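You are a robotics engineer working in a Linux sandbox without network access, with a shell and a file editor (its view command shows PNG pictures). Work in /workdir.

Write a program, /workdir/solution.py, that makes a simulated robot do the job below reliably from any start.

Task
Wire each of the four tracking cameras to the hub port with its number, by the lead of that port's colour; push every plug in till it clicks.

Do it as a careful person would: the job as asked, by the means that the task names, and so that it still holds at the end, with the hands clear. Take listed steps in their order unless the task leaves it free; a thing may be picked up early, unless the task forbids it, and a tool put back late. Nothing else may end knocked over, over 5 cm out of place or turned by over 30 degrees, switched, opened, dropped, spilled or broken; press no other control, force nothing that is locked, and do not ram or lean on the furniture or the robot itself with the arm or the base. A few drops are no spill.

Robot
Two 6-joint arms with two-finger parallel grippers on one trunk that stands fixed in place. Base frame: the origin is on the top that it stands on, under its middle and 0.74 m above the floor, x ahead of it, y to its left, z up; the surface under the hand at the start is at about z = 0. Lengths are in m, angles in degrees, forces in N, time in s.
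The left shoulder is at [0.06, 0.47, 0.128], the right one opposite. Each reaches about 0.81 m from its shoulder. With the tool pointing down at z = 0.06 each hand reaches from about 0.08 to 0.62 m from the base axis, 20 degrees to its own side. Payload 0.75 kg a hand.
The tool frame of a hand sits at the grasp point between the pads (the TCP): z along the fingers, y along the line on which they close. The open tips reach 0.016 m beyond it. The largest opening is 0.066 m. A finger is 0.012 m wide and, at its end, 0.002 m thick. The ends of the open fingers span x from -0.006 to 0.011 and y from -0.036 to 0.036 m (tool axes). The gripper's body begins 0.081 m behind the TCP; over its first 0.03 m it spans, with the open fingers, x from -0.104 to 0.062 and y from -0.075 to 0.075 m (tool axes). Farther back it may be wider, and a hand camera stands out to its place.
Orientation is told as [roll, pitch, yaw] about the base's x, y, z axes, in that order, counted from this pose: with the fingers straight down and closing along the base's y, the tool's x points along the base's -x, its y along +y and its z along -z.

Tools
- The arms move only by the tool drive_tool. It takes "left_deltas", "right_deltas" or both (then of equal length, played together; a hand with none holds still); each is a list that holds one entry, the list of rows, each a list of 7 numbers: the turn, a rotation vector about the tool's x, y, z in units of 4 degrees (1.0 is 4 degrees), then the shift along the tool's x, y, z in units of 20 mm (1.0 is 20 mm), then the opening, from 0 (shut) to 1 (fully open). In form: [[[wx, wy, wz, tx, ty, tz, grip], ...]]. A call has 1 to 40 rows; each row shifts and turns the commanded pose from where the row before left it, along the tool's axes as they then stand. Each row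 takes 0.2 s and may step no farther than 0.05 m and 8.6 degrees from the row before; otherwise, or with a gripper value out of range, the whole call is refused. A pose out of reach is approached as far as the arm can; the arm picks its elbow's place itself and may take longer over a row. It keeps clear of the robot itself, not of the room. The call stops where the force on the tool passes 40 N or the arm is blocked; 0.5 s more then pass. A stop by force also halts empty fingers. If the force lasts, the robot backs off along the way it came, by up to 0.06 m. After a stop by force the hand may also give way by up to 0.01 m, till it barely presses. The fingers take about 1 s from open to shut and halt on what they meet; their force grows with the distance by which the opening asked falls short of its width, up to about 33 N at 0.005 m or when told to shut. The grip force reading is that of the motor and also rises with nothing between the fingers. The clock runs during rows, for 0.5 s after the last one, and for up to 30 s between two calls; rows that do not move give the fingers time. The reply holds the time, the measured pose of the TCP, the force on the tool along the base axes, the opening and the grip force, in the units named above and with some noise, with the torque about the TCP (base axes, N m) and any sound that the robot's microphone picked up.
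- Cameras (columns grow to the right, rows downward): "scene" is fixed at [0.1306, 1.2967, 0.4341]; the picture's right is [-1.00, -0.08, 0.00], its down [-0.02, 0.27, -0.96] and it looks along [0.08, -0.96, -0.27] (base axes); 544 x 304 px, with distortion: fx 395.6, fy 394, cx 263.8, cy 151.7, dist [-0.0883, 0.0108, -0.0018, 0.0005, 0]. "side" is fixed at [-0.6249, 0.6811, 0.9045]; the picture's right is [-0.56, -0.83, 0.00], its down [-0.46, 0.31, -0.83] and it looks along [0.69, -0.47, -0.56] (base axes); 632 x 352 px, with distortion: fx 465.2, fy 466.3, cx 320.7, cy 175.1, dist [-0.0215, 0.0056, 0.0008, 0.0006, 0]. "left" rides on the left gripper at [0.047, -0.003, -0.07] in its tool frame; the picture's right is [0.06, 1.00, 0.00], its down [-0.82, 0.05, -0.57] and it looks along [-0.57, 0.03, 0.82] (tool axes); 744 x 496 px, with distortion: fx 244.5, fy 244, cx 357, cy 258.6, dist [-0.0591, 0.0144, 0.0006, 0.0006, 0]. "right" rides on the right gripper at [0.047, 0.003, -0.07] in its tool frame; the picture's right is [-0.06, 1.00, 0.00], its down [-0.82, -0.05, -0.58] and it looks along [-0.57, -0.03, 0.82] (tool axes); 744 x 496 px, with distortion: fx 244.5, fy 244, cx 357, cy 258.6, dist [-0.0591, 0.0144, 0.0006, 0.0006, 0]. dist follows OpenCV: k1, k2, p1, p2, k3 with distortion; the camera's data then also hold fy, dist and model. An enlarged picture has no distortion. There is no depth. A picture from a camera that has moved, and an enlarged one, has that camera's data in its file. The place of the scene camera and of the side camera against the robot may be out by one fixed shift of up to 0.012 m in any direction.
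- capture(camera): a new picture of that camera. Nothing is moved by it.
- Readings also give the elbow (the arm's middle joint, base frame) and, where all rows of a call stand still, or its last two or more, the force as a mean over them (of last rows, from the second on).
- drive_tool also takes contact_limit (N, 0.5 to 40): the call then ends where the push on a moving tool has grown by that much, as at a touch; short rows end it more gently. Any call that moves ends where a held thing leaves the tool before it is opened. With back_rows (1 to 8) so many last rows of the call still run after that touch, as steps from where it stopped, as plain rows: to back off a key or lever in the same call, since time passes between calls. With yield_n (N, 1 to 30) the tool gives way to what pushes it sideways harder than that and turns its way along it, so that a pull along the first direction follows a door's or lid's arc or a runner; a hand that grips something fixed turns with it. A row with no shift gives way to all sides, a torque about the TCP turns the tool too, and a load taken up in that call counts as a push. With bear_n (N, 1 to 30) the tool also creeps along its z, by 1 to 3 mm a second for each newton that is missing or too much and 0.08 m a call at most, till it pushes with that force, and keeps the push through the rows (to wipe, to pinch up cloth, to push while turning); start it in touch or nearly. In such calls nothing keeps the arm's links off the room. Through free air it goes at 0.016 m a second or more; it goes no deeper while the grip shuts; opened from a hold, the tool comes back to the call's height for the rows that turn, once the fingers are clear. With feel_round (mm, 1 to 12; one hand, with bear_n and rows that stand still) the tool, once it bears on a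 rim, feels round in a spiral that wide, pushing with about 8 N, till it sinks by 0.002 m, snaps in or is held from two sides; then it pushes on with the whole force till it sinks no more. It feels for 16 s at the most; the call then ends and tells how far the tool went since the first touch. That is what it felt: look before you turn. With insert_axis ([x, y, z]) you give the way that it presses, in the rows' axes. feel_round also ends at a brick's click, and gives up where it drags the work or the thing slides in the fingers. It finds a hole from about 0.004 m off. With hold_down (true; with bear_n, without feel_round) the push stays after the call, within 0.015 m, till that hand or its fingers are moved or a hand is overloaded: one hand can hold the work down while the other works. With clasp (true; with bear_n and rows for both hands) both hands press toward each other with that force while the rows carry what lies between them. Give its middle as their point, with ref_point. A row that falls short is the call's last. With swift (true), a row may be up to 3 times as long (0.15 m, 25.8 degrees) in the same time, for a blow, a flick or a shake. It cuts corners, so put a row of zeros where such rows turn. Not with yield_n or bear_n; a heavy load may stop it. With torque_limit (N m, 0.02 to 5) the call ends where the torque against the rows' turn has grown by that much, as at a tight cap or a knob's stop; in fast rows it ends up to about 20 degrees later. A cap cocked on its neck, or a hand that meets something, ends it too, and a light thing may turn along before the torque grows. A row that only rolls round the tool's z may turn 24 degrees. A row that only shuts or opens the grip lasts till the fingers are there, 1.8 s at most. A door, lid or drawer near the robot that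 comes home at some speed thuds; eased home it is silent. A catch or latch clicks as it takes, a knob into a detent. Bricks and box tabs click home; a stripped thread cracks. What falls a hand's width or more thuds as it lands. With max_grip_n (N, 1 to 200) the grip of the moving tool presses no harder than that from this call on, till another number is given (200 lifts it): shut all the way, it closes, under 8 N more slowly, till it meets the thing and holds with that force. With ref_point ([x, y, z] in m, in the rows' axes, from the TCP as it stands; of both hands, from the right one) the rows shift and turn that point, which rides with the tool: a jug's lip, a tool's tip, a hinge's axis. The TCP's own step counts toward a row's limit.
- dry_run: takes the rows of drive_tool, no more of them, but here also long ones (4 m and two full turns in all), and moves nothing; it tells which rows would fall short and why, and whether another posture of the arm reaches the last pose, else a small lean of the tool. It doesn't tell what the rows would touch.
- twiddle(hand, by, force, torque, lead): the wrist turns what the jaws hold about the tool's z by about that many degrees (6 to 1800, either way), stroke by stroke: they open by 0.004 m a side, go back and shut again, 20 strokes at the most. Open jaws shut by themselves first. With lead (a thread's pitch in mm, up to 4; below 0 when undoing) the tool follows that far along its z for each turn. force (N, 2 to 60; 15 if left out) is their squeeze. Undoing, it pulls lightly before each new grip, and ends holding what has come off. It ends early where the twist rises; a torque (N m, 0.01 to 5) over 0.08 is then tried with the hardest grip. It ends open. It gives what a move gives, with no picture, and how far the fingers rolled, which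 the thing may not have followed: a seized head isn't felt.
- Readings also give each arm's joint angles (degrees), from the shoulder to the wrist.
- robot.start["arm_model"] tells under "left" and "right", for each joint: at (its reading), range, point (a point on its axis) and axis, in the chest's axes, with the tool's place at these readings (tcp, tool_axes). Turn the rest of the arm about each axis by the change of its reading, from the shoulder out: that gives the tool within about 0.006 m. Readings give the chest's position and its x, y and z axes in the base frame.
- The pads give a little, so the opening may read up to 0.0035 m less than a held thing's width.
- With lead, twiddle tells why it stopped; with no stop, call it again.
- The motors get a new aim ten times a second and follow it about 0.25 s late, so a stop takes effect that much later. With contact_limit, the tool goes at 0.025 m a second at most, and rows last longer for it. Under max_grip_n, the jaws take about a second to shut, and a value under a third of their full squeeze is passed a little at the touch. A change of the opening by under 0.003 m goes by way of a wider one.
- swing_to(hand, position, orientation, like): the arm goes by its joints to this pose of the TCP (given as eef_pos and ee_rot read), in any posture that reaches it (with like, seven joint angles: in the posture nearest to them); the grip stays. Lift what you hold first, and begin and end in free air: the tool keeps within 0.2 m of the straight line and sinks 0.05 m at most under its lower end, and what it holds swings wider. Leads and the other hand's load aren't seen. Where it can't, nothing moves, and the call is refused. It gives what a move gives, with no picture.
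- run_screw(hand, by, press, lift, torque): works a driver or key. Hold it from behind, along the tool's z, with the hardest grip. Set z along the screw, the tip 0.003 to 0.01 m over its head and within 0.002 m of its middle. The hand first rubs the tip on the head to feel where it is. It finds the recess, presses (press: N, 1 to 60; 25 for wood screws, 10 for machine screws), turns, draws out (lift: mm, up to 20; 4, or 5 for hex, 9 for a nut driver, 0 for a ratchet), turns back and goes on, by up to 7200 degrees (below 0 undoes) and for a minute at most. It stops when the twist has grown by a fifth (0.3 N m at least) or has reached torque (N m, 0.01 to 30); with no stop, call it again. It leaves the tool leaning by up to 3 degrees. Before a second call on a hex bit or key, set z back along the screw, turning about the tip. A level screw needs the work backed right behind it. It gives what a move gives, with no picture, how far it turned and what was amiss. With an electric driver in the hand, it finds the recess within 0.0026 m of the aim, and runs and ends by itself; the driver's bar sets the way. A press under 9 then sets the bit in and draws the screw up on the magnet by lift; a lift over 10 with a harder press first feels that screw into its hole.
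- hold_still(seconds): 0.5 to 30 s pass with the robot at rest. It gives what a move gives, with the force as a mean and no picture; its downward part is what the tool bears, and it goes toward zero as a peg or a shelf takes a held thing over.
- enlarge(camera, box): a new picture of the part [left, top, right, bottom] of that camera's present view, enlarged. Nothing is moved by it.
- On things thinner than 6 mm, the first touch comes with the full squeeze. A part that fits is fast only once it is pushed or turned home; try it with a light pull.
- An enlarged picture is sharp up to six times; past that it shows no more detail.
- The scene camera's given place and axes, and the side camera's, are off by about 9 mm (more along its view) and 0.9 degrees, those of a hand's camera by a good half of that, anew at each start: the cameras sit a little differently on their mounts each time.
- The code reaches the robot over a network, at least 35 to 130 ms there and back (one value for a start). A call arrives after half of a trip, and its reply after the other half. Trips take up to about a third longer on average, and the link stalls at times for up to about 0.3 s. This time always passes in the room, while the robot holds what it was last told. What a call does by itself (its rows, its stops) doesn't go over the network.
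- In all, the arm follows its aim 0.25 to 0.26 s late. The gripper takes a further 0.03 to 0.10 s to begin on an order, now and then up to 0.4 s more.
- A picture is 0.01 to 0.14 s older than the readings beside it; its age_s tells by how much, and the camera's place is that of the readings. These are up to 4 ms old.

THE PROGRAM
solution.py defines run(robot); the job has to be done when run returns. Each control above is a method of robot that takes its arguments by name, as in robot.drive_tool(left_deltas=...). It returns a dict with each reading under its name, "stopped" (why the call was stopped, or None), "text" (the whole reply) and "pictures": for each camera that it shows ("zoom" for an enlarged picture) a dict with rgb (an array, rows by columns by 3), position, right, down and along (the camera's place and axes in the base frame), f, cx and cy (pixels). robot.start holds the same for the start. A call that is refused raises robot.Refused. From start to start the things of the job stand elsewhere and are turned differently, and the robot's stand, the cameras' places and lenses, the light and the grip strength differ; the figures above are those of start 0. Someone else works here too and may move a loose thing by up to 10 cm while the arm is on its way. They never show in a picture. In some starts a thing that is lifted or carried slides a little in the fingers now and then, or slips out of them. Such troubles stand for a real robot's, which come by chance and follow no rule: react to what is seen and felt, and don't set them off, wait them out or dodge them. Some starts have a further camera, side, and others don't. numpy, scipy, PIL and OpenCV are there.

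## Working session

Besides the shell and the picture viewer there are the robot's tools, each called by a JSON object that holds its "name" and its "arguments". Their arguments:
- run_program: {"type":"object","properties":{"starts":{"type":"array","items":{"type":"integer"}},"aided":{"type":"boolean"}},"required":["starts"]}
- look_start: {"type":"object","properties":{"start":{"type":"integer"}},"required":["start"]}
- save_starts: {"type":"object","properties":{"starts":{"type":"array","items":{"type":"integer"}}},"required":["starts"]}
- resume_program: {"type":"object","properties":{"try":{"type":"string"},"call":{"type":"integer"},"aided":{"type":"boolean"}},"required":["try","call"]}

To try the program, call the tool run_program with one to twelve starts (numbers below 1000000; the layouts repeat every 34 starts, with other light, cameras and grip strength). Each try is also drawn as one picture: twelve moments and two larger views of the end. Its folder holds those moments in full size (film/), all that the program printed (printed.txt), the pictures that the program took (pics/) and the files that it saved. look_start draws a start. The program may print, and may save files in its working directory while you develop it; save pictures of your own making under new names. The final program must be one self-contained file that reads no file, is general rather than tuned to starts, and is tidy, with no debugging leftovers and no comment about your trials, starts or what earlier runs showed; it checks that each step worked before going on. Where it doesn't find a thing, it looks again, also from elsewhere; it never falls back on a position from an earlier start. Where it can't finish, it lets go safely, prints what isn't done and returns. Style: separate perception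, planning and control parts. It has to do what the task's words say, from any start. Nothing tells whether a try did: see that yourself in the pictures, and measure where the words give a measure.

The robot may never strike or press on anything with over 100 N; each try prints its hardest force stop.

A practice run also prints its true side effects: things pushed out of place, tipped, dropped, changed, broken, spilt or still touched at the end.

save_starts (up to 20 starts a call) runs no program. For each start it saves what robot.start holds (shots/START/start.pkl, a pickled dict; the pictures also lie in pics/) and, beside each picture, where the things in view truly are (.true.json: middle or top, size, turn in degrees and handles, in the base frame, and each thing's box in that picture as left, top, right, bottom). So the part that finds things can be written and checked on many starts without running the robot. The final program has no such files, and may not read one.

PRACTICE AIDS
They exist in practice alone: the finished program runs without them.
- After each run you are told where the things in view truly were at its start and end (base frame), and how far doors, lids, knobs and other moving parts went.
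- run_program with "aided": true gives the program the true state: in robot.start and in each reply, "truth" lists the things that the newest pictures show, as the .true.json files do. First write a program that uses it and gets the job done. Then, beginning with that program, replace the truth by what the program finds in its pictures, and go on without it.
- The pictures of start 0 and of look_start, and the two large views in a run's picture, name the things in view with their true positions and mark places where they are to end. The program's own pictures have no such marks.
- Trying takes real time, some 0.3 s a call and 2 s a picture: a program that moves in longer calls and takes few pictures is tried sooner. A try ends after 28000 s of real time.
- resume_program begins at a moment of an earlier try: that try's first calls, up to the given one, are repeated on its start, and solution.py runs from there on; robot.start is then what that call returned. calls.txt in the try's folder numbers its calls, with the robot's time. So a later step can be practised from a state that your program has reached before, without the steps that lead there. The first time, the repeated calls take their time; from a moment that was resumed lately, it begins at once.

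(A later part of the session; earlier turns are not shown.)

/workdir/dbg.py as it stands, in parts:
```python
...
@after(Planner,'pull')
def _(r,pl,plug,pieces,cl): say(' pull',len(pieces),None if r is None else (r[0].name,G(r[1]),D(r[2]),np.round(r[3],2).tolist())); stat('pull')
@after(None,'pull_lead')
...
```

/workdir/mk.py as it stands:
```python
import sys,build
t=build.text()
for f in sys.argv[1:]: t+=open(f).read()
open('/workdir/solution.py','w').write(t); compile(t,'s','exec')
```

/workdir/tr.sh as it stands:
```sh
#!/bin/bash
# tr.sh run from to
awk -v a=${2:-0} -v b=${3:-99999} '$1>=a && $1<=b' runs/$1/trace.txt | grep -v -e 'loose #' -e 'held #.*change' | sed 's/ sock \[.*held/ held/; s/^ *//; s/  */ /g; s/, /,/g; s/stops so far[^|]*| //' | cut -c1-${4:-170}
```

{"name": "run_program", "arguments": {"starts": [20,21,22,23,24,25,26,28,29,30]}}

```text
start 20: the program ran to its end; ended at 525 s after 383 calls; force stops 1, the hardest at 40 N; side effects: none; picture: runs/028_start20/film.png
truly, at the start (base frame, m): blue lead middle [0.221, -0.077, 0.003]; blue plug middle [0.205, 0.244, 0.008], turned 3.0 degrees; blue plug middle [0.236, -0.398, 0.008], turned -177.0 degrees; red lead middle [0.344, 0.089, 0.004]; red plug middle [0.386, 0.403, 0.008], turned -1.0 degrees; red plug middle [0.259, -0.214, 0.008], turned 169.0 degrees; green lead middle [0.311, -0.011, 0.003]; green plug middle [0.336, 0.305, 0.008], turned -8.0 degrees; green plug middle [0.272, -0.328, 0.008], turned 175.0 degrees; yellow lead middle [0.379, -0.068, 0.003]; yellow plug middle [0.418, 0.251, 0.008], turned -7.0 degrees; yellow plug middle [0.339, -0.387, 0.008], turned 173.0 degrees
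truly, at the end (base frame, m): blue lead middle [0.297, -0.129, 0.014]; blue plug middle [0.461, -0.055, 0.034], turned -90.0 degrees; blue plug middle [0.462, -0.195, 0.034], turned -90.0 degrees; red lead middle [0.301, 0.173, 0.014]; red plug middle [0.461, 0.235, 0.034], turned -90.0 degrees; red plug middle [0.461, 0.095, 0.035], turned -90.0 degrees; green lead middle [0.319, 0.181, 0.013]; green plug middle [0.462, 0.365, 0.034], turned -90.0 degrees; green plug middle [0.461, -0.005, 0.034], turned -90.0 degrees; yellow lead middle [0.318, -0.14, 0.012]; yellow plug middle [0.461, 0.045, 0.034], turned -90.0 degrees; yellow plug middle [0.462, -0.325, 0.034], turned -90.0 degrees
{'search': 1, 'take': 15, 'down': 3, 'in': 8, 'forcestop': 1}

start 21: the program ran to its end; ended at 484 s after 367 calls; force stops 1, the hardest at 40 N; side effects: none; picture: runs/028_start21/film.png
truly, at the start (base frame, m): blue lead middle [0.209, -0.101, 0.003]; blue plug middle [0.147, 0.215, 0.008], turned 11.0 degrees; blue plug middle [0.27, -0.416, 0.008], turned -169.0 degrees; red lead middle [0.362, 0.119, 0.003]; red plug middle [0.383, 0.44, 0.008], turned -3.0 degrees; red plug middle [0.345, -0.202, 0.008], turned 177.0 degrees; green lead middle [0.309, -0.009, 0.003]; green plug middle [0.321, 0.312, 0.008], turned -2.0 degrees; green plug middle [0.299, -0.33, 0.008], turned 178.0 degrees; yellow lead middle [0.394, -0.051, 0.003]; yellow plug middle [0.404, 0.271, 0.008], turned -2.0 degrees; yellow plug middle [0.384, -0.372, 0.008], turned 178.0 degrees
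truly, at the end (base frame, m): blue lead middle [0.297, -0.13, 0.014]; blue plug middle [0.461, -0.055, 0.035], turned -90.0 degrees; blue plug middle [0.461, -0.195, 0.034], turned -90.0 degrees; red lead middle [0.314, 0.146, 0.014]; red plug middle [0.461, 0.235, 0.034], turned -90.0 degrees; red plug middle [0.461, 0.095, 0.034], turned -90.0 degrees; green lead middle [0.318, 0.173, 0.014]; green plug middle [0.461, 0.365, 0.034], turned -90.0 degrees; green plug middle [0.461, -0.005, 0.034], turned -90.0 degrees; yellow lead middle [0.319, -0.13, 0.012]; yellow plug middle [0.461, 0.045, 0.034], turned -90.0 degrees; yellow plug middle [0.461, -0.325, 0.034], turned -90.0 degrees
{'search': 1, 'take': 13, 'in': 8, 'down': 2, 'forcestop': 1}

start 22: the program ran to its end; ended at 45 s after 49 calls; force stops 0; side effects: none; picture: runs/028_start22/film.png
truly, at the start (base frame, m): blue lead middle [0.175, -0.064, 0.003]; blue plug middle [0.139, 0.255, 0.008], turned 7.0 degrees; blue plug middle [0.212, -0.384, 0.008], turned -173.0 degrees; red lead middle [0.275, 0.142, 0.004]; red plug middle [0.289, 0.456, 0.008], turned -3.0 degrees; red plug middle [0.219, -0.166, 0.008], turned 173.0 degrees; green lead middle [0.259, 0.09, 0.004]; green plug middle [0.218, 0.408, 0.008], turned 7.0 degrees; green plug middle [0.298, -0.229, 0.012], turned -173.0 degrees; yellow lead middle [0.311, -0.055, 0.003]; yellow plug middle [0.341, 0.266, 0.008], turned -6.0 degrees; yellow plug middle [0.278, -0.374, 0.008], turned 174.0 degrees
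truly, at the end (base frame, m): blue lead middle [0.175, -0.064, 0.003]; blue plug middle [0.139, 0.255, 0.008], turned 7.0 degrees; blue plug middle [0.212, -0.384, 0.008], turned -173.0 degrees; red lead middle [0.275, 0.142, 0.004]; red plug middle [0.289, 0.456, 0.008], turned -3.0 degrees; red plug middle [0.219, -0.166, 0.008], turned 173.0 degrees; green lead middle [0.259, 0.09, 0.004]; green plug middle [0.218, 0.408, 0.008], turned 7.0 degrees; green plug middle [0.298, -0.229, 0.012], turned -173.0 degrees; yellow lead middle [0.311, -0.055, 0.003]; yellow plug middle [0.341, 0.266, 0.008], turned -6.0 degrees; yellow plug middle [0.278, -0.374, 0.008], turned 174.0 degrees
lution.py", line 1984, in work_on
    self.move_plug(socket, plug, other_end)
    ~~~~~~~~~~~~~~^^^^^^^^^^^^^^^^^^^^^^^^^
  File "solution.py", line 1934, in move_plug
    self.pull_out(socket, plug)
    ~~~~~~~~~~~~~^^^^^^^^^^^^^^
  File "solution.py", line 1919, in pull_out
    plan = self.planner.pull(plug.pose, table.pieces_behind(plug.colour, plug.pose),
                             table.clutter(plug.colour), socket.pulls)
  File "solution.py", line 2065, in w
    r=g(*a,**k); f(r,*a,**k); return r
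                 ~^^^^^^^^^^
TypeError: _() takes 5 positional arguments but 6 were given

{'search': 1}

start 23: the program ran to its end; ended at 502 s after 383 calls; force stops 0; side effects: none; picture: runs/028_start23/film.png
truly, at the start (base frame, m): blue lead middle [0.327, -0.119, 0.003]; blue plug middle [0.365, 0.2, 0.008], turned -4.0 degrees; blue plug middle [0.256, -0.432, 0.008], turned 169.0 degrees; red lead middle [0.185, 0.03, 0.003]; red plug middle [0.158, 0.351, 0.008], turned 5.0 degrees; red plug middle [0.215, -0.289, 0.008], turned -175.0 degrees; green lead middle [0.306, 0.078, 0.003]; green plug middle [0.327, 0.397, 0.008], turned -4.0 degrees; green plug middle [0.3, -0.241, 0.011], turned -177.0 degrees; yellow lead middle [0.281, 0.012, 0.003]; yellow plug middle [0.265, 0.331, 0.008], turned 12.0 degrees; yellow plug middle [0.259, -0.308, 0.008], turned 176.0 degrees
truly, at the end (base frame, m): blue lead middle [0.267, -0.081, 0.018]; blue plug middle [0.411, -0.055, 0.034], turned -90.0 degrees; blue plug middle [0.411, -0.195, 0.034], turned -89.0 degrees; red lead middle [0.293, 0.098, 0.018]; red plug middle [0.411, 0.235, 0.034], turned -90.0 degrees; red plug middle [0.411, 0.095, 0.034], turned -90.0 degrees; green lead middle [0.29, 0.151, 0.011]; green plug middle [0.411, 0.365, 0.034], turned -89.0 degrees; green plug middle [0.411, -0.006, 0.034], turned -88.0 degrees; yellow lead middle [0.274, -0.112, 0.014]; yellow plug middle [0.411, 0.045, 0.035], turned -91.0 degrees; yellow plug middle [0.412, -0.325, 0.034], turned -90.0 degrees
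{'search': 1, 'take': 15, 'in': 8, 'down': 3}

start 24: the program ran to its end; ended at 193 s after 141 calls; force stops 0; side effects: none; picture: runs/028_start24/film.png
truly, at the start (base frame, m): blue lead middle [0.243, -0.146, 0.003]; blue plug middle [0.263, 0.171, 0.008], turned 5.0 degrees; blue plug middle [0.174, -0.457, 0.008], turned 172.0 degrees; red lead middle [0.135, 0.075, 0.003]; red plug middle [0.181, 0.393, 0.008], turned -8.0 degrees; red plug middle [0.093, -0.244, 0.008], turned 172.0 degrees; green lead middle [0.217, -0.051, 0.004]; green plug middle [0.2, 0.266, 0.008], turned 2.0 degrees; green plug middle [0.259, -0.364, 0.008], turned -166.0 degrees; yellow lead middle [0.301, 0.008, 0.003]; yellow plug middle [0.313, 0.329, 0.008], turned -1.0 degrees; yellow plug middle [0.283, -0.312, 0.008], turned 177.0 degrees
truly, at the end (base frame, m): blue lead middle [0.243, -0.146, 0.003]; blue plug middle [0.263, 0.171, 0.008], turned 5.0 degrees; blue plug middle [0.174, -0.457, 0.008], turned 171.0 degrees; red lead middle [0.132, 0.075, 0.003]; red plug middle [0.181, 0.393, 0.008], turned -8.0 degrees; red plug middle [0.093, -0.244, 0.008], turned 172.0 degrees; green lead middle [0.159, -0.075, 0.004]; green plug middle [0.198, 0.235, 0.008], turned -12.0 degrees; green plug middle [0.254, -0.362, 0.008], turned -147.0 degrees; yellow lead middle [0.217, -0.141, 0.013]; yellow plug middle [0.361, 0.045, 0.034], turned -90.0 degrees; yellow plug middle [0.362, -0.325, 0.034], turned -90.0 degrees
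lution.py", line 1984, in work_on
    self.move_plug(socket, plug, other_end)
    ~~~~~~~~~~~~~~^^^^^^^^^^^^^^^^^^^^^^^^^
  File "solution.py", line 1934, in move_plug
    self.pull_out(socket, plug)
    ~~~~~~~~~~~~~^^^^^^^^^^^^^^
  File "solution.py", line 1919, in pull_out
    plan = self.planner.pull(plug.pose, table.pieces_behind(plug.colour, plug.pose),
                             table.clutter(plug.colour), socket.pulls)
  File "solution.py", line 2065, in w
    r=g(*a,**k); f(r,*a,**k); return r
                 ~^^^^^^^^^^
TypeError: _() takes 5 positional arguments but 6 were given

{'search': 1, 'take': 3, 'in': 2, 'touch': 2}

start 25: the program ran to its end; ended at 255 s after 227 calls; force stops 0; side effects: none; picture: runs/028_start25/film.png
truly, at the start (base frame, m): blue lead middle [0.196, 0.054, 0.003]; blue plug middle [0.171, 0.375, 0.008], turned 5.0 degrees; blue plug middle [0.221, -0.266, 0.008], turned -175.0 degrees; red lead middle [0.244, 0.177, 0.003]; red plug middle [0.193, 0.495, 0.008], turned 9.0 degrees; red plug middle [0.298, -0.139, 0.008], turned -171.0 degrees; green lead middle [0.384, 0.215, 0.003]; green plug middle [0.343, 0.533, 0.008], turned 7.0 degrees; green plug middle [0.439, -0.101, 0.008], turned -179.0 degrees; yellow lead middle [0.403, 0.067, 0.004]; yellow plug middle [0.413, 0.382, 0.008], turned 8.0 degrees; yellow plug middle [0.369, -0.249, 0.008], turned 176.0 degrees
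truly, at the end (base frame, m): blue lead middle [0.196, 0.054, 0.003]; blue plug middle [0.171, 0.375, 0.008], turned 5.0 degrees; blue plug middle [0.221, -0.266, 0.008], turned -175.0 degrees; red lead middle [0.23, 0.175, 0.003]; red plug middle [0.193, 0.495, 0.008], turned 9.0 degrees; red plug middle [0.27, -0.143, 0.008], turned -166.0 degrees; green lead middle [0.32, 0.225, 0.013]; green plug middle [0.462, 0.415, 0.034], turned -90.0 degrees; green plug middle [0.461, 0.045, 0.034], turned -90.0 degrees; yellow lead middle [0.323, -0.067, 0.014]; yellow plug middle [0.461, 0.095, 0.034], turned -91.0 degrees; yellow plug middle [0.461, -0.275, 0.034], turned -90.0 degrees
lution.py", line 1984, in work_on
    self.move_plug(socket, plug, other_end)
    ~~~~~~~~~~~~~~^^^^^^^^^^^^^^^^^^^^^^^^^
  File "solution.py", line 1934, in move_plug
    self.pull_out(socket, plug)
    ~~~~~~~~~~~~~^^^^^^^^^^^^^^
  File "solution.py", line 1919, in pull_out
    plan = self.planner.pull(plug.pose, table.pieces_behind(plug.colour, plug.pose),
                             table.clutter(plug.colour), socket.pulls)
  File "solution.py", line 2065, in w
    r=g(*a,**k); f(r,*a,**k); return r
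                 ~^^^^^^^^^^
TypeError: _() takes 5 positional arguments but 6 were given

{'search': 1, 'take': 7, 'short': 1, 'down': 1, 'in': 4}

start 26: the program ran to its end; ended at 346 s after 263 calls; force stops 0; side effects: none; picture: runs/028_start26/film.png
truly, at the start (base frame, m): blue lead middle [0.091, -0.017, 0.003]; blue plug middle [0.104, 0.304, 0.008], turned -2.0 degrees; blue plug middle [0.078, -0.339, 0.008], turned 178.0 degrees; red lead middle [0.211, 0.177, 0.003]; red plug middle [0.23, 0.498, 0.008], turned -3.0 degrees; red plug middle [0.194, -0.144, 0.008], turned 177.0 degrees; green lead middle [0.31, -0.041, 0.003]; green plug middle [0.325, 0.28, 0.008], turned -3.0 degrees; green plug middle [0.297, -0.362, 0.008], turned 177.0 degrees; yellow lead middle [0.268, 0.068, 0.003]; yellow plug middle [0.289, 0.389, 0.008], turned -4.0 degrees; yellow plug middle [0.245, -0.252, 0.008], turned 176.0 degrees
truly, at the end (base frame, m): blue lead middle [0.199, -0.044, 0.016]; blue plug middle [0.361, -0.004, 0.035], turned -92.0 degrees; blue plug middle [0.361, -0.145, 0.034], turned -90.0 degrees; red lead middle [0.209, 0.176, 0.003]; red plug middle [0.23, 0.498, 0.008], turned -3.0 degrees; red plug middle [0.194, -0.144, 0.008], turned 177.0 degrees; green lead middle [0.255, 0.154, 0.007]; green plug middle [0.361, 0.415, 0.034], turned -90.0 degrees; green plug middle [0.276, -0.16, 0.008], turned -153.0 degrees; yellow lead middle [0.203, 0.0, 0.009]; yellow plug middle [0.361, 0.095, 0.034], turned -91.0 degrees; yellow plug middle [0.258, -0.223, 0.008], turned -179.0 degrees
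do
    self.wire()
    ~~~~~~~~~^^
  File "solution.py", line 1992, in wire
    self.work_on(*task)
    ~~~~~~~~~~~~^^^^^^^
  File "solution.py", line 1974, in work_on
    self.pull_out(socket, plug)
    ~~~~~~~~~~~~~^^^^^^^^^^^^^^
  File "solution.py", line 1919, in pull_out
    plan = self.planner.pull(plug.pose, table.pieces_behind(plug.colour, plug.pose),
                             table.clutter(plug.colour), socket.pulls)
  File "solution.py", line 2065, in w
    r=g(*a,**k); f(r,*a,**k); return r
                 ~^^^^^^^^^^
TypeError: _() takes 5 positional arguments but 6 were given

{'search': 1, 'take': 13, 'down': 2, 'touch': 2, 'in': 4, 'covered': 2}

start 28: the program ran to its end; ended at 384 s after 278 calls; force stops 0; side effects: none; picture: runs/028_start28/film.png
truly, at the start (base frame, m): blue lead middle [0.321, -0.106, 0.004]; blue plug middle [0.335, 0.208, 0.008], turned 12.0 degrees; blue plug middle [0.228, -0.409, 0.008], turned 165.0 degrees; red lead middle [0.237, 0.163, 0.003]; red plug middle [0.26, 0.484, 0.008], turned -4.0 degrees; red plug middle [0.217, -0.158, 0.008], turned 176.0 degrees; green lead middle [0.369, 0.098, 0.003]; green plug middle [0.381, 0.419, 0.008], turned -1.0 degrees; green plug middle [0.354, -0.224, 0.008], turned 178.0 degrees; yellow lead middle [0.305, -0.015, 0.003]; yellow plug middle [0.31, 0.303, 0.008], turned -1.0 degrees; yellow plug middle [0.291, -0.324, 0.008], turned 159.0 degrees
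truly, at the end (base frame, m): blue lead middle [0.27, -0.087, 0.004]; blue plug middle [0.341, 0.224, 0.008], turned 0.0 degrees; blue plug middle [0.203, -0.397, 0.008], turned -179.0 degrees; red lead middle [0.193, 0.171, 0.003]; red plug middle [0.26, 0.484, 0.008], turned -6.0 degrees; red plug middle [0.199, -0.142, 0.008], turned -166.0 degrees; green lead middle [0.271, 0.173, 0.013]; green plug middle [0.411, 0.365, 0.034], turned -90.0 degrees; green plug middle [0.411, -0.005, 0.034], turned -90.0 degrees; yellow lead middle [0.276, -0.135, 0.013]; yellow plug middle [0.411, 0.045, 0.035], turned -91.0 degrees; yellow plug middle [0.412, -0.325, 0.034], turned -90.0 degrees
do
    self.wire()
    ~~~~~~~~~^^
  File "solution.py", line 1992, in wire
    self.work_on(*task)
    ~~~~~~~~~~~~^^^^^^^
  File "solution.py", line 1974, in work_on
    self.pull_out(socket, plug)
    ~~~~~~~~~~~~~^^^^^^^^^^^^^^
  File "solution.py", line 1919, in pull_out
    plan = self.planner.pull(plug.pose, table.pieces_behind(plug.colour, plug.pose),
                             table.clutter(plug.colour), socket.pulls)
  File "solution.py", line 2065, in w
    r=g(*a,**k); f(r,*a,**k); return r
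                 ~^^^^^^^^^^
TypeError: _() takes 5 positional arguments but 6 were given

{'search': 1, 'take': 14, 'down': 3, 'in': 4, 'touch': 1, 'badhold': 2, 'closefail': 1, 'gripfail': 2}

start 29: the program ran to its end; ended at 650 s after 457 calls; force stops 0; side effects: none; picture: runs/028_start29/film.png
truly, at the start (base frame, m): blue lead middle [0.254, -0.123, 0.003]; blue plug middle [0.249, 0.198, 0.008], turned 1.0 degrees; blue plug middle [0.259, -0.445, 0.008], turned -179.0 degrees; red lead middle [0.354, -0.076, 0.005]; red plug middle [0.292, 0.235, 0.008], turned 4.0 degrees; red plug middle [0.407, -0.391, 0.008], turned -180.0 degrees; green lead middle [0.382, 0.11, 0.006]; green plug middle [0.393, 0.429, 0.008], turned -7.0 degrees; green plug middle [0.32, -0.196, 0.008], turned 146.0 degrees; yellow lead middle [0.386, -0.04, 0.006]; yellow plug middle [0.391, 0.28, 0.008], turned -3.0 degrees; yellow plug middle [0.367, -0.359, 0.008], turned 173.0 degrees
truly, at the end (base frame, m): blue lead middle [0.247, -0.131, 0.015]; blue plug middle [0.411, -0.055, 0.034], turned -90.0 degrees; blue plug middle [0.411, -0.195, 0.034], turned -90.0 degrees; red lead middle [0.306, 0.099, 0.018]; red plug middle [0.411, 0.235, 0.034], turned -90.0 degrees; red plug middle [0.411, 0.095, 0.035], turned -89.0 degrees; green lead middle [0.271, 0.183, 0.013]; green plug middle [0.411, 0.365, 0.034], turned -90.0 degrees; green plug middle [0.411, -0.005, 0.034], turned -90.0 degrees; yellow lead middle [0.286, -0.113, 0.013]; yellow plug middle [0.411, 0.046, 0.034], turned -93.0 degrees; yellow plug middle [0.411, -0.325, 0.034], turned -90.0 degrees
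{'search': 1, 'take': 22, 'down': 6, 'in': 8, 'gripfail': 1, 'closefail': 1}

start 30: the program ran to its end; ended at 526 s after 388 calls; force stops 0; side effects: none; picture: runs/028_start30/film.png
truly, at the start (base frame, m): blue lead middle [0.153, -0.001, 0.003]; blue plug middle [0.183, 0.319, 0.008], turned -5.0 degrees; blue plug middle [0.124, -0.322, 0.008], turned 175.0 degrees; red lead middle [0.214, 0.047, 0.003]; red plug middle [0.232, 0.368, 0.008], turned -3.0 degrees; red plug middle [0.199, -0.274, 0.008], turned 177.0 degrees; green lead middle [0.338, 0.044, 0.003]; green plug middle [0.273, 0.357, 0.008], turned 11.0 degrees; green plug middle [0.405, -0.27, 0.008], turned -168.0 degrees; yellow lead middle [0.343, 0.049, 0.004]; yellow plug middle [0.355, 0.365, 0.008], turned 3.0 degrees; yellow plug middle [0.332, -0.267, 0.008], turned -175.0 degrees
truly, at the end (base frame, m): blue lead middle [0.25, -0.099, 0.015]; blue plug middle [0.411, -0.055, 0.035], turned -90.0 degrees; blue plug middle [0.411, -0.195, 0.034], turned -90.0 degrees; red lead middle [0.249, 0.177, 0.014]; red plug middle [0.411, 0.235, 0.034], turned -90.0 degrees; red plug middle [0.411, 0.095, 0.035], turned -90.0 degrees; green lead middle [0.271, 0.177, 0.012]; green plug middle [0.412, 0.365, 0.034], turned -90.0 degrees; green plug middle [0.411, -0.005, 0.034], turned -90.0 degrees; yellow lead middle [0.267, -0.138, 0.013]; yellow plug middle [0.411, 0.045, 0.034], turned -90.0 degrees; yellow plug middle [0.411, -0.325, 0.034], turned -90.0 degrees
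{'search': 1, 'take': 16, 'down': 3, 'in': 8}
```

```bash
cd /workdir; sed -i 's/def _(r,pl,plug,pieces,cl): say/def _(r,pl,plug,pieces,cl,n): say/' dbg.py; cat runs/028_*/trace.txt | grep SEAT | awk '{print $NF}' | sort -n | uniq -c | tr '\n' ';'; echo; for s in 24 26 28; do echo == $s; ./tr.sh 028_start$s 0 9999 150 | grep -v msock | grep -B5 -E 'enter False|lined False' | head -34; done
```

```text
      3 0.1;     13 0.2;     16 0.3;      1 0.4;      2 0.5;      3 0.6;      1 0.7;      1 0.8;
== 24
122 c75 closed in True [0.6,1.1,-1.5]
124 c76 shut 0.0158
130 c81 sight True off [-52.8,-1.0,2.9] held [2.4,0.1,12.3] [179,-22,179]
132 c83 sight True off [-36.7,-0.9,0.8] held [2.4,0.1,12.3] [179,-22,179]
134 c85 sight True off [-16.7,-0.3,-0.0] held [2.4,0.1,12.3] [179,-22,179]
144 c95 enter False 10 [-3.5,0.2,-0.4] [-3.0,-0.4,-0.0] [0.8,0.5,0.4] [1.3,-0.5,0.2] [1.6,-0.7,-0.4]
150 c101 sight True off [-56.0,1.9,-0.2] held [2.4,0.1,12.3] [179,-22,180]
152 c103 sight True off [-34.2,0.0,8.4] held [2.4,0.1,12.3] [179,-22,180]
154 c105 sight True off [-17.1,-1.1,0.1] held [2.4,0.1,12.3] [179,-22,180]
161 c112 enter False 7 [-7.3,-0.2,1.0] [-2.4,0.2,1.2] [0.7,-0.6,1.8] [0.9,-0.8,1.1] [1.2,-0.5,0.3]
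== 26
95 c59 closed in True [-0.3,0.2,-1.2]
96 c60 shut 0.0162
103 c65 sight True off [-57.0,-2.4,-6.3] held [1.4,-0.0,12.8] [180,-35,180]
105 c67 sight True off [-34.1,-2.1,0.4] held [1.4,-0.0,12.8] [180,-35,180]
107 c69 sight True off [-16.4,2.1,0.5] held [1.4,-0.0,12.8] [180,-35,180]
114 c77 enter False 8 [-4.8,0.1,0.6] [-2.2,-0.7,-0.2] [0.9,0.9,1.4] [1.0,1.1,-0.1] [1.0,1.0,-1.7]
119 c83 sight True off [-55.8,-2.9,-0.7] held [1.4,-0.0,12.8] [180,-36,-180]
122 c85 sight True off [-37.4,-1.2,-0.7] held [1.4,-0.0,12.8] [180,-36,-180]
124 c87 sight True off [-16.5,3.4,-0.1] held [1.4,-0.0,12.8] [180,-36,-180]
131 c96 enter False 9 [-3.6,0.2,1.4] [-2.1,0.4,1.5] [0.4,-0.6,1.7] [0.8,1.3,0.5] [0.9,1.3,0.0]
== 28
134 c89 closed in True [0.0,0.7,3.7]
136 c90 shut 0.0177
142 c95 sight True off [-51.6,2.3,-10.6] held [2.8,-0.9,21.3] [170,-24,-178]
144 c97 sight True off [-34.6,-0.3,-9.8] held [2.8,-0.9,21.3] [170,-24,-178]
146 c99 sight True off [-17.4,-1.1,1.4] held [2.8,-0.9,21.3] [170,-24,-178]
152 c106 enter False 7 [-5.9,-0.3,0.3] [-2.0,-0.8,0.0] [0.9,1.9,1.2] [1.2,2.5,0.8] [1.5,2.8,-0.4]
--
185 c134 lying #38 yellow [287.7,-333.2,1.1] [-2,-2,-103] 0.86
187 c136 lying #39 yellow [288.8,-331.0,5.6] [-1,1,-104] 0.86
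191 c139 closed in True [0.5,1.0,0.1]
192 c140 shut 0.0159
199 c145 sight True off [-53.2,2.8,-2.2] held [2.5,0.1,20.7] [-179,-13,180]
199 c145 lined False
--
216 c159 lying #45 yellow [326.4,-341.8,6.0] [-1,1,-41] 0.88
220 c162 closed in True [-0.5,1.8,-0.4]
221 c163 shut 0.0159
226 c168 sight True off [-53.9,2.9,12.8] held [-0.5,0.0,13.8] [-179,-2,-179]
228 c170 sight True off [-56.8,-1.2,-0.7] held [-0.4,0.0,13.9] [-179,-2,-179]
228 c170 lined False
```

```bash
cd /workdir; python3 mk.py dbg.py; python3 -m pyflakes solution.py 2>/dev/null | head
```

```text
(no output)
```

{"name": "run_program", "arguments": {"starts": [22,24,25,26,28,31,32,33,27,6]}}

```text
start 22: the program ran to its end; ended at 826 s after 647 calls; force stops 0; side effects: none; picture: runs/029_start22/film.png
truly, at the start (base frame, m): blue lead middle [0.175, -0.064, 0.003]; blue plug middle [0.139, 0.255, 0.008], turned 7.0 degrees; blue plug middle [0.212, -0.384, 0.008], turned -173.0 degrees; red lead middle [0.275, 0.142, 0.004]; red plug middle [0.289, 0.456, 0.008], turned -3.0 degrees; red plug middle [0.219, -0.166, 0.008], turned 173.0 degrees; green lead middle [0.259, 0.09, 0.004]; green plug middle [0.218, 0.408, 0.008], turned 7.0 degrees; green plug middle [0.298, -0.229, 0.012], turned -173.0 degrees; yellow lead middle [0.311, -0.055, 0.003]; yellow plug middle [0.341, 0.266, 0.008], turned -6.0 degrees; yellow plug middle [0.278, -0.374, 0.008], turned 174.0 degrees
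truly, at the end (base frame, m): blue lead middle [0.25, -0.105, 0.014]; blue plug middle [0.411, -0.055, 0.034], turned -90.0 degrees; blue plug middle [0.411, -0.195, 0.034], turned -90.0 degrees; red lead middle [0.254, 0.178, 0.013]; red plug middle [0.411, 0.235, 0.034], turned -90.0 degrees; red plug middle [0.411, 0.095, 0.034], turned -90.0 degrees; green lead middle [0.267, 0.174, 0.014]; green plug middle [0.411, 0.365, 0.034], turned -89.0 degrees; green plug middle [0.411, -0.005, 0.034], turned -90.0 degrees; yellow lead middle [0.267, -0.136, 0.013]; yellow plug middle [0.411, 0.045, 0.034], turned -90.0 degrees; yellow plug middle [0.411, -0.325, 0.033], turned -90.0 degrees
{'search': 1, 'take': 29, 'in': 8, 'gripfail': 2, 'down': 6, 'badhold': 1, 'touch': 7, 'covered': 2, 'out': 8, 'closefail': 2, 'seatgap': 1, 'again': 1}

start 24: the program ran to its end; ended at 1252 s after 833 calls; force stops 7, the hardest at 62 N; side effects: none; picture: runs/029_start24/film.png
truly, at the start (base frame, m): blue lead middle [0.243, -0.146, 0.003]; blue plug middle [0.263, 0.171, 0.008], turned 5.0 degrees; blue plug middle [0.174, -0.457, 0.008], turned 172.0 degrees; red lead middle [0.135, 0.075, 0.003]; red plug middle [0.181, 0.393, 0.008], turned -8.0 degrees; red plug middle [0.093, -0.244, 0.008], turned 172.0 degrees; green lead middle [0.217, -0.051, 0.004]; green plug middle [0.2, 0.266, 0.008], turned 2.0 degrees; green plug middle [0.259, -0.364, 0.008], turned -166.0 degrees; yellow lead middle [0.301, 0.008, 0.003]; yellow plug middle [0.313, 0.329, 0.008], turned -1.0 degrees; yellow plug middle [0.283, -0.312, 0.008], turned 177.0 degrees
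truly, at the end (base frame, m): blue lead middle [0.259, -0.011, 0.012]; blue plug middle [0.361, -0.054, 0.035], turned -92.0 degrees; blue plug middle [0.203, -0.196, 0.008], turned -39.0 degrees; red lead middle [0.239, 0.078, 0.015]; red plug middle [0.361, 0.235, 0.034], turned -89.0 degrees; red plug middle [0.361, 0.094, 0.034], turned -88.0 degrees; green lead middle [0.238, 0.141, 0.016]; green plug middle [0.361, 0.365, 0.034], turned -90.0 degrees; green plug middle [0.361, -0.005, 0.034], turned -89.0 degrees; yellow lead middle [0.219, -0.132, 0.012]; yellow plug middle [0.361, 0.045, 0.034], turned -90.0 degrees; yellow plug middle [0.361, -0.325, 0.034], turned -90.0 degrees
Not done: the blue lead has 1 of its 2 plugs in.
{'search': 2, 'take': 49, 'in': 8, 'pull': 7, 'pullfail': 3, 'down': 16, 'covered': 4, 'forcestop': 7, 'short': 6, 'touch': 1, 'pop': 1, 'trapped': 1, 'seatgap': 1, 'again': 1}

start 25: the program ran to its end; ended at 768 s after 671 calls; force stops 7, the hardest at 49 N; side effects: none; picture: runs/029_start25/film.png
truly, at the start (base frame, m): blue lead middle [0.196, 0.054, 0.003]; blue plug middle [0.171, 0.375, 0.008], turned 5.0 degrees; blue plug middle [0.221, -0.266, 0.008], turned -175.0 degrees; red lead middle [0.244, 0.177, 0.003]; red plug middle [0.193, 0.495, 0.008], turned 9.0 degrees; red plug middle [0.298, -0.139, 0.008], turned -171.0 degrees; green lead middle [0.384, 0.215, 0.003]; green plug middle [0.343, 0.533, 0.008], turned 7.0 degrees; green plug middle [0.439, -0.101, 0.008], turned -179.0 degrees; yellow lead middle [0.403, 0.067, 0.004]; yellow plug middle [0.413, 0.382, 0.008], turned 8.0 degrees; yellow plug middle [0.369, -0.249, 0.008], turned 176.0 degrees
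truly, at the end (base frame, m): blue lead middle [0.299, -0.054, 0.014]; blue plug middle [0.461, -0.005, 0.034], turned -91.0 degrees; blue plug middle [0.461, -0.145, 0.034], turned -90.0 degrees; red lead middle [0.301, 0.206, 0.013]; red plug middle [0.462, 0.285, 0.034], turned -90.0 degrees; red plug middle [0.461, 0.145, 0.034], turned -89.0 degrees; green lead middle [0.32, 0.236, 0.012]; green plug middle [0.462, 0.415, 0.034], turned -90.0 degrees; green plug middle [0.461, 0.045, 0.034], turned -90.0 degrees; yellow lead middle [0.318, -0.087, 0.013]; yellow plug middle [0.461, 0.095, 0.034], turned -90.0 degrees; yellow plug middle [0.461, -0.275, 0.034], turned -90.0 degrees
{'search': 1, 'take': 20, 'short': 3, 'down': 4, 'in': 8, 'pull': 9, 'forcestop': 7, 'pullfail': 7, 'touch': 2}

start 26: the program ran to its end; ended at 686 s after 533 calls; force stops 1, the hardest at 40 N; side effects: none; picture: runs/029_start26/film.png
truly, at the start (base frame, m): blue lead middle [0.091, -0.017, 0.003]; blue plug middle [0.104, 0.304, 0.008], turned -2.0 degrees; blue plug middle [0.078, -0.339, 0.008], turned 178.0 degrees; red lead middle [0.211, 0.177, 0.003]; red plug middle [0.23, 0.498, 0.008], turned -3.0 degrees; red plug middle [0.194, -0.144, 0.008], turned 177.0 degrees; green lead middle [0.31, -0.041, 0.003]; green plug middle [0.325, 0.28, 0.008], turned -3.0 degrees; green plug middle [0.297, -0.362, 0.008], turned 177.0 degrees; yellow lead middle [0.268, 0.068, 0.003]; yellow plug middle [0.289, 0.389, 0.008], turned -4.0 degrees; yellow plug middle [0.245, -0.252, 0.008], turned 176.0 degrees
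truly, at the end (base frame, m): blue lead middle [0.21, -0.034, 0.015]; blue plug middle [0.361, -0.005, 0.034], turned -91.0 degrees; blue plug middle [0.361, -0.145, 0.034], turned -90.0 degrees; red lead middle [0.201, 0.218, 0.014]; red plug middle [0.361, 0.285, 0.034], turned -90.0 degrees; red plug middle [0.361, 0.145, 0.034], turned -90.0 degrees; green lead middle [0.22, 0.213, 0.012]; green plug middle [0.361, 0.415, 0.034], turned -89.0 degrees; green plug middle [0.361, 0.045, 0.035], turned -90.0 degrees; yellow lead middle [0.226, -0.067, 0.013]; yellow plug middle [0.361, 0.095, 0.034], turned -91.0 degrees; yellow plug middle [0.361, -0.275, 0.034], turned -90.0 degrees
{'search': 1, 'take': 21, 'down': 4, 'touch': 3, 'in': 8, 'covered': 4, 'pull': 4, 'forcestop': 1, 'short': 2, 'pullfail': 2}

start 28: the program ran to its end; ended at 454 s after 344 calls; force stops 1, the hardest at 40 N; side effects: none; picture: runs/029_start28/film.png
truly, at the start (base frame, m): blue lead middle [0.321, -0.106, 0.004]; blue plug middle [0.335, 0.208, 0.008], turned 12.0 degrees; blue plug middle [0.228, -0.409, 0.008], turned 165.0 degrees; red lead middle [0.237, 0.163, 0.003]; red plug middle [0.26, 0.484, 0.008], turned -4.0 degrees; red plug middle [0.217, -0.158, 0.008], turned 176.0 degrees; green lead middle [0.369, 0.098, 0.003]; green plug middle [0.381, 0.419, 0.008], turned -1.0 degrees; green plug middle [0.354, -0.224, 0.008], turned 178.0 degrees; yellow lead middle [0.305, -0.015, 0.003]; yellow plug middle [0.31, 0.303, 0.008], turned -1.0 degrees; yellow plug middle [0.291, -0.324, 0.008], turned 159.0 degrees
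truly, at the end (base frame, m): blue lead middle [0.269, -0.169, 0.014]; blue plug middle [0.411, -0.055, 0.035], turned -90.0 degrees; blue plug middle [0.411, -0.195, 0.034], turned -89.0 degrees; red lead middle [0.25, 0.178, 0.014]; red plug middle [0.411, 0.235, 0.034], turned -90.0 degrees; red plug middle [0.411, 0.095, 0.035], turned -90.0 degrees; green lead middle [0.289, 0.142, 0.012]; green plug middle [0.411, 0.365, 0.034], turned -89.0 degrees; green plug middle [0.411, -0.005, 0.034], turned -88.0 degrees; yellow lead middle [0.281, -0.142, 0.012]; yellow plug middle [0.411, 0.045, 0.034], turned -90.0 degrees; yellow plug middle [0.411, -0.325, 0.034], turned -90.0 degrees
{'search': 1, 'take': 13, 'down': 1, 'in': 8, 'forcestop': 1}

start 31: the program ran to its end; ended at 554 s after 429 calls; force stops 0; side effects: none; picture: runs/029_start31/film.png
truly, at the start (base frame, m): blue lead middle [0.232, -0.177, 0.003]; blue plug middle [0.197, 0.142, 0.008], turned 6.0 degrees; blue plug middle [0.267, -0.497, 0.008], turned -174.0 degrees; red lead middle [0.385, 0.078, 0.004]; red plug middle [0.3, 0.384, 0.008], turned 11.0 degrees; red plug middle [0.425, -0.234, 0.008], turned 175.0 degrees; green lead middle [0.298, -0.089, 0.003]; green plug middle [0.333, 0.23, 0.012], turned -8.0 degrees; green plug middle [0.273, -0.411, 0.008], turned 176.0 degrees; yellow lead middle [0.373, 0.028, 0.003]; yellow plug middle [0.382, 0.348, 0.008], turned 1.0 degrees; yellow plug middle [0.357, -0.292, 0.008], turned 179.0 degrees
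truly, at the end (base frame, m): blue lead middle [0.297, -0.178, 0.014]; blue plug middle [0.461, -0.105, 0.035], turned -90.0 degrees; blue plug middle [0.461, -0.245, 0.034], turned -89.0 degrees; red lead middle [0.312, 0.103, 0.013]; red plug middle [0.461, 0.185, 0.035], turned -90.0 degrees; red plug middle [0.461, 0.045, 0.034], turned -90.0 degrees; green lead middle [0.319, 0.124, 0.014]; green plug middle [0.461, 0.315, 0.034], turned -90.0 degrees; green plug middle [0.461, -0.055, 0.035], turned -90.0 degrees; yellow lead middle [0.323, -0.18, 0.011]; yellow plug middle [0.461, -0.004, 0.035], turned -91.0 degrees; yellow plug middle [0.462, -0.375, 0.034], turned -90.0 degrees
{'search': 1, 'take': 16, 'down': 2, 'in': 8, 'touch': 3}

start 32: the program ran to its end; ended at 605 s after 426 calls; force stops 0; side effects: none; picture: runs/029_start32/film.png
truly, at the start (base frame, m): blue lead middle [0.312, -0.187, 0.003]; blue plug middle [0.29, 0.133, 0.008], turned 2.0 degrees; blue plug middle [0.31, -0.507, 0.008], turned 180.0 degrees; red lead middle [0.217, -0.11, 0.003]; red plug middle [0.198, 0.211, 0.008], turned 4.0 degrees; red plug middle [0.238, -0.431, 0.008], turned -176.0 degrees; green lead middle [0.254, 0.073, 0.003]; green plug middle [0.216, 0.392, 0.008], turned 8.0 degrees; green plug middle [0.278, -0.249, 0.008], turned 180.0 degrees; yellow lead middle [0.355, 0.034, 0.003]; yellow plug middle [0.301, 0.351, 0.008], turned 9.0 degrees; yellow plug middle [0.406, -0.283, 0.008], turned -171.0 degrees
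truly, at the end (base frame, m): blue lead middle [0.255, -0.138, 0.014]; blue plug middle [0.411, -0.105, 0.034], turned -90.0 degrees; blue plug middle [0.411, -0.245, 0.034], turned -90.0 degrees; red lead middle [0.268, 0.064, 0.015]; red plug middle [0.411, 0.185, 0.034], turned -90.0 degrees; red plug middle [0.411, 0.045, 0.034], turned -90.0 degrees; green lead middle [0.28, 0.103, 0.012]; green plug middle [0.411, 0.315, 0.034], turned -90.0 degrees; green plug middle [0.411, -0.055, 0.034], turned -89.0 degrees; yellow lead middle [0.268, -0.193, 0.011]; yellow plug middle [0.411, -0.005, 0.034], turned -90.0 degrees; yellow plug middle [0.411, -0.375, 0.034], turned -90.0 degrees
{'search': 1, 'take': 17, 'down': 3, 'in': 8, 'touch': 2}

start 33: the program ran to its end; ended at 510 s after 385 calls; force stops 1, the hardest at 40 N; side effects: none; picture: runs/029_start33/film.png
truly, at the start (base frame, m): blue lead middle [0.21, -0.066, 0.003]; blue plug middle [0.189, 0.253, 0.008], turned 6.0 degrees; blue plug middle [0.195, -0.384, 0.008], turned 175.0 degrees; red lead middle [0.252, 0.148, 0.004]; red plug middle [0.283, 0.467, 0.008], turned -4.0 degrees; red plug middle [0.202, -0.168, 0.008], turned 172.0 degrees; green lead middle [0.382, -0.015, 0.003]; green plug middle [0.389, 0.301, 0.008], turned -8.0 degrees; green plug middle [0.369, -0.334, 0.008], turned 178.0 degrees; yellow lead middle [0.353, -0.095, 0.004]; yellow plug middle [0.41, 0.22, 0.008], turned -20.0 degrees; yellow plug middle [0.318, -0.415, 0.008], turned 173.0 degrees
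truly, at the end (base frame, m): blue lead middle [0.284, -0.049, 0.019]; blue plug middle [0.411, -0.054, 0.034], turned -91.0 degrees; blue plug middle [0.411, -0.195, 0.034], turned -90.0 degrees; red lead middle [0.249, 0.172, 0.015]; red plug middle [0.411, 0.235, 0.034], turned -91.0 degrees; red plug middle [0.41, 0.095, 0.035], turned -89.0 degrees; green lead middle [0.272, 0.177, 0.011]; green plug middle [0.411, 0.365, 0.034], turned -90.0 degrees; green plug middle [0.411, -0.005, 0.034], turned -90.0 degrees; yellow lead middle [0.268, -0.134, 0.013]; yellow plug middle [0.411, 0.045, 0.034], turned -90.0 degrees; yellow plug middle [0.411, -0.325, 0.034], turned -90.0 degrees
{'search': 1, 'take': 16, 'down': 3, 'in': 8, 'forcestop': 1, 'covered': 1, 'pull': 1}

start 27: the program ran to its end; ended at 685 s after 496 calls; force stops 2, the hardest at 47 N; side effects: none; picture: runs/029_start27/film.png
truly, at the start (base frame, m): blue lead middle [0.126, 0.041, 0.003]; blue plug middle [0.128, 0.363, 0.008], turned 0.0 degrees; blue plug middle [0.124, -0.28, 0.008], turned 180.0 degrees; red lead middle [0.238, 0.099, 0.003]; red plug middle [0.241, 0.421, 0.008], turned 0.0 degrees; red plug middle [0.239, -0.222, 0.008], turned 180.0 degrees; green lead middle [0.34, 0.08, 0.003]; green plug middle [0.324, 0.401, 0.008], turned 3.0 degrees; green plug middle [0.358, -0.241, 0.008], turned -177.0 degrees; yellow lead middle [0.411, 0.019, 0.003]; yellow plug middle [0.404, 0.341, 0.008], turned 1.0 degrees; yellow plug middle [0.415, -0.302, 0.008], turned -179.0 degrees
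truly, at the end (base frame, m): blue lead middle [0.261, -0.074, 0.017]; blue plug middle [0.411, -0.055, 0.034], turned -90.0 degrees; blue plug middle [0.411, -0.195, 0.035], turned -91.0 degrees; red lead middle [0.257, 0.134, 0.016]; red plug middle [0.411, 0.235, 0.034], turned -90.0 degrees; red plug middle [0.411, 0.094, 0.034], turned -88.0 degrees; green lead middle [0.282, 0.168, 0.014]; green plug middle [0.411, 0.365, 0.034], turned -90.0 degrees; green plug middle [0.411, -0.005, 0.034], turned -89.0 degrees; yellow lead middle [0.269, -0.129, 0.014]; yellow plug middle [0.411, 0.045, 0.034], turned -90.0 degrees; yellow plug middle [0.412, -0.325, 0.034], turned -90.0 degrees
{'search': 1, 'take': 22, 'short': 1, 'covered': 4, 'trapped': 1, 'down': 7, 'in': 8, 'pull': 3, 'badhold': 2, 'forcestop': 2}

start 6: the program ran to its end; ended at 741 s after 524 calls; force stops 1, the hardest at 40 N; side effects: none; picture: runs/029_start6/film.png
truly, at the start (base frame, m): blue lead middle [0.252, -0.047, 0.003]; blue plug middle [0.24, 0.274, 0.008], turned 2.0 degrees; blue plug middle [0.264, -0.368, 0.008], turned -178.0 degrees; red lead middle [0.379, 0.22, 0.004]; red plug middle [0.407, 0.54, 0.008], turned -5.0 degrees; red plug middle [0.38, -0.097, 0.008], turned -172.0 degrees; green lead middle [0.343, -0.036, 0.003]; green plug middle [0.341, 0.282, 0.008], turned -4.0 degrees; green plug middle [0.352, -0.356, 0.008], turned -178.0 degrees; yellow lead middle [0.408, 0.101, 0.003]; yellow plug middle [0.447, 0.421, 0.008], turned -7.0 degrees; yellow plug middle [0.366, -0.217, 0.008], turned 169.0 degrees
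truly, at the end (base frame, m): blue lead middle [0.322, -0.016, 0.016]; blue plug middle [0.461, -0.005, 0.034], turned -91.0 degrees; blue plug middle [0.461, -0.145, 0.034], turned -90.0 degrees; red lead middle [0.405, 0.166, 0.014]; red plug middle [0.461, 0.285, 0.034], turned -91.0 degrees; red plug middle [0.461, 0.145, 0.034], turned -90.0 degrees; green lead middle [0.321, 0.223, 0.011]; green plug middle [0.461, 0.415, 0.034], turned -90.0 degrees; green plug middle [0.461, 0.045, 0.034], turned -90.0 degrees; yellow lead middle [0.32, -0.086, 0.013]; yellow plug middle [0.461, 0.095, 0.034], turned -90.0 degrees; yellow plug middle [0.461, -0.275, 0.034], turned -90.0 degrees
{'search': 1, 'take': 30, 'down': 9, 'in': 8, 'heldfail': 2, 'badhold': 1, 'forcestop': 1}
```

```bash
cd /workdir; ./tr.sh 029_start25 0 9999 190 | grep -E -B1 -A7 ' pull [0-9]' | head -70
```

```text
255 c211 shift None
260 c233 pull 39 ('left','grasp(0,25,15)','[193.8,380.4,3.0] [0,0,85]',[0.11,-0.07,0.0])
266 c235 piece #58 [206.8,380.2,3.0] [0,0,85]
268 c237 piece #59 [207.1,380.4,3.0] [0,0,87]
272 c241 ! left stopped in row 3 (left hand): LIMIT
273 c242 shut 0.0
278 c248 ! left stopped in row 3 (left hand): the force on the tool passed its limit at 49 N 
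279 c249 shut 0.0
282 c251 pulled False
--
285 c256 shift None
290 c261 pull 39 ('left','grasp(0,25,15)','[190.9,389.6,3.0] [0,0,91]',[0.11,-0.07,0.0])
295 c263 piece #62 [203.3,389.0,3.0] [0,0,85]
298 c265 piece #63 [204.3,389.6,3.0] [0,0,86]
301 c268 ! left stopped in row 3 (left hand): LIMIT
302 c269 shut 0.0
307 c275 ! left stopped in row 2 (left hand): the force on the tool passed its limit at 45 N 
308 c276 shut 0.0
310 c278 pulled False
--
310 c280 shift None
315 c286 pull 47 ('left','grasp(0,25,15)','[188.1,382.3,3.0] [0,0,87]',[0.11,-0.07,0.0])
320 c288 piece #65 [200.9,381.3,3.0] [0,0,86]
322 c290 piece #66 [201.2,381.2,3.0] [0,0,83]
326 c294 ! left stopped in row 3 (left hand): LIMIT
327 c295 shut 0.0
332 c301 ! left stopped in row 2 (left hand): the force on the tool passed its limit at 49 N 
334 c302 shut 0.0
336 c304 pulled False
--
336 c306 shift None
340 c309 pull 45 ('left','grasp(0,25,15)','[186.7,388.8,3.0] [0,0,89]',[0.11,-0.07,0.0])
346 c311 piece #68 [199.1,388.3,3.0] [0,0,84]
348 c313 piece #69 [200.1,388.9,3.0] [0,0,85]
352 c317 ! left stopped in row 3 (left hand): LIMIT
353 c318 shut 0.0
358 c324 ! left stopped in row 2 (left hand): the force on the tool passed its limit at 47 N 
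359 c325 shut 0.0
362 c327 pulled False
--
362 c329 shift None
366 c332 pull 35 ('left','grasp(0,25,15)','[183.2,381.1,3.0] [0,0,84]',[0.11,-0.07,0.0])
371 c334 piece #71 [196.3,381.0,3.0] [0,0,84]
373 c336 piece #72 [196.4,380.0,3.0] [0,0,84]
376 c339 ! left stopped in row 3 (left hand): LIMIT
377 c340 shut 0.0
382 c345 ! left stopped in row 1 (left hand): the force on the tool passed its limit at 42 N 
382 c345 ! move short left [204.7,368.7,24.4] [165,24,-102] wanted [201.7,372.2,17.8] [164,24,-103]
383 c346 ! left stopped in row 3 (left hand): LIMIT
--
387 c351 shift None
391 c357 pull 42 ('left','grasp(0,25,15)','[179.5,373.5,3.0] [0,0,84]',[0.11,-0.07,0.0])
396 c359 piece #74 [193.3,372.9,3.0] [0,0,89]
398 c361 piece #75 [193.4,374.5,3.0] [0,0,87]
403 c365 ! left stopped in row 3 (left hand): LIMIT
404 c366 shut 0.0
408 c370 ! left stopped in row 3 (left hand): LIMIT
409 c371 shut 0.0
412 c373 pulled False
--
412 c375 shift None
416 c381 pull 44 ('left','grasp(0,25,15)','[178.7,372.9,3.0] [0,0,86]',[0.11,-0.07,0.0])
422 c383 piece #77 [191.8,373.2,3.0] [0,0,86]
424 c385 piece #78 [192.1,371.9,3.0] [0,0,87]
427 c388 ! left stopped in row 3 (left hand): LIMIT
428 c389 shut 0.0
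432 c394 ! left stopped in row 2 (left hand): the force on the tool passed its limit at 46 N 
433 c395 shut 0.0
436 c397 pulled False
--
```

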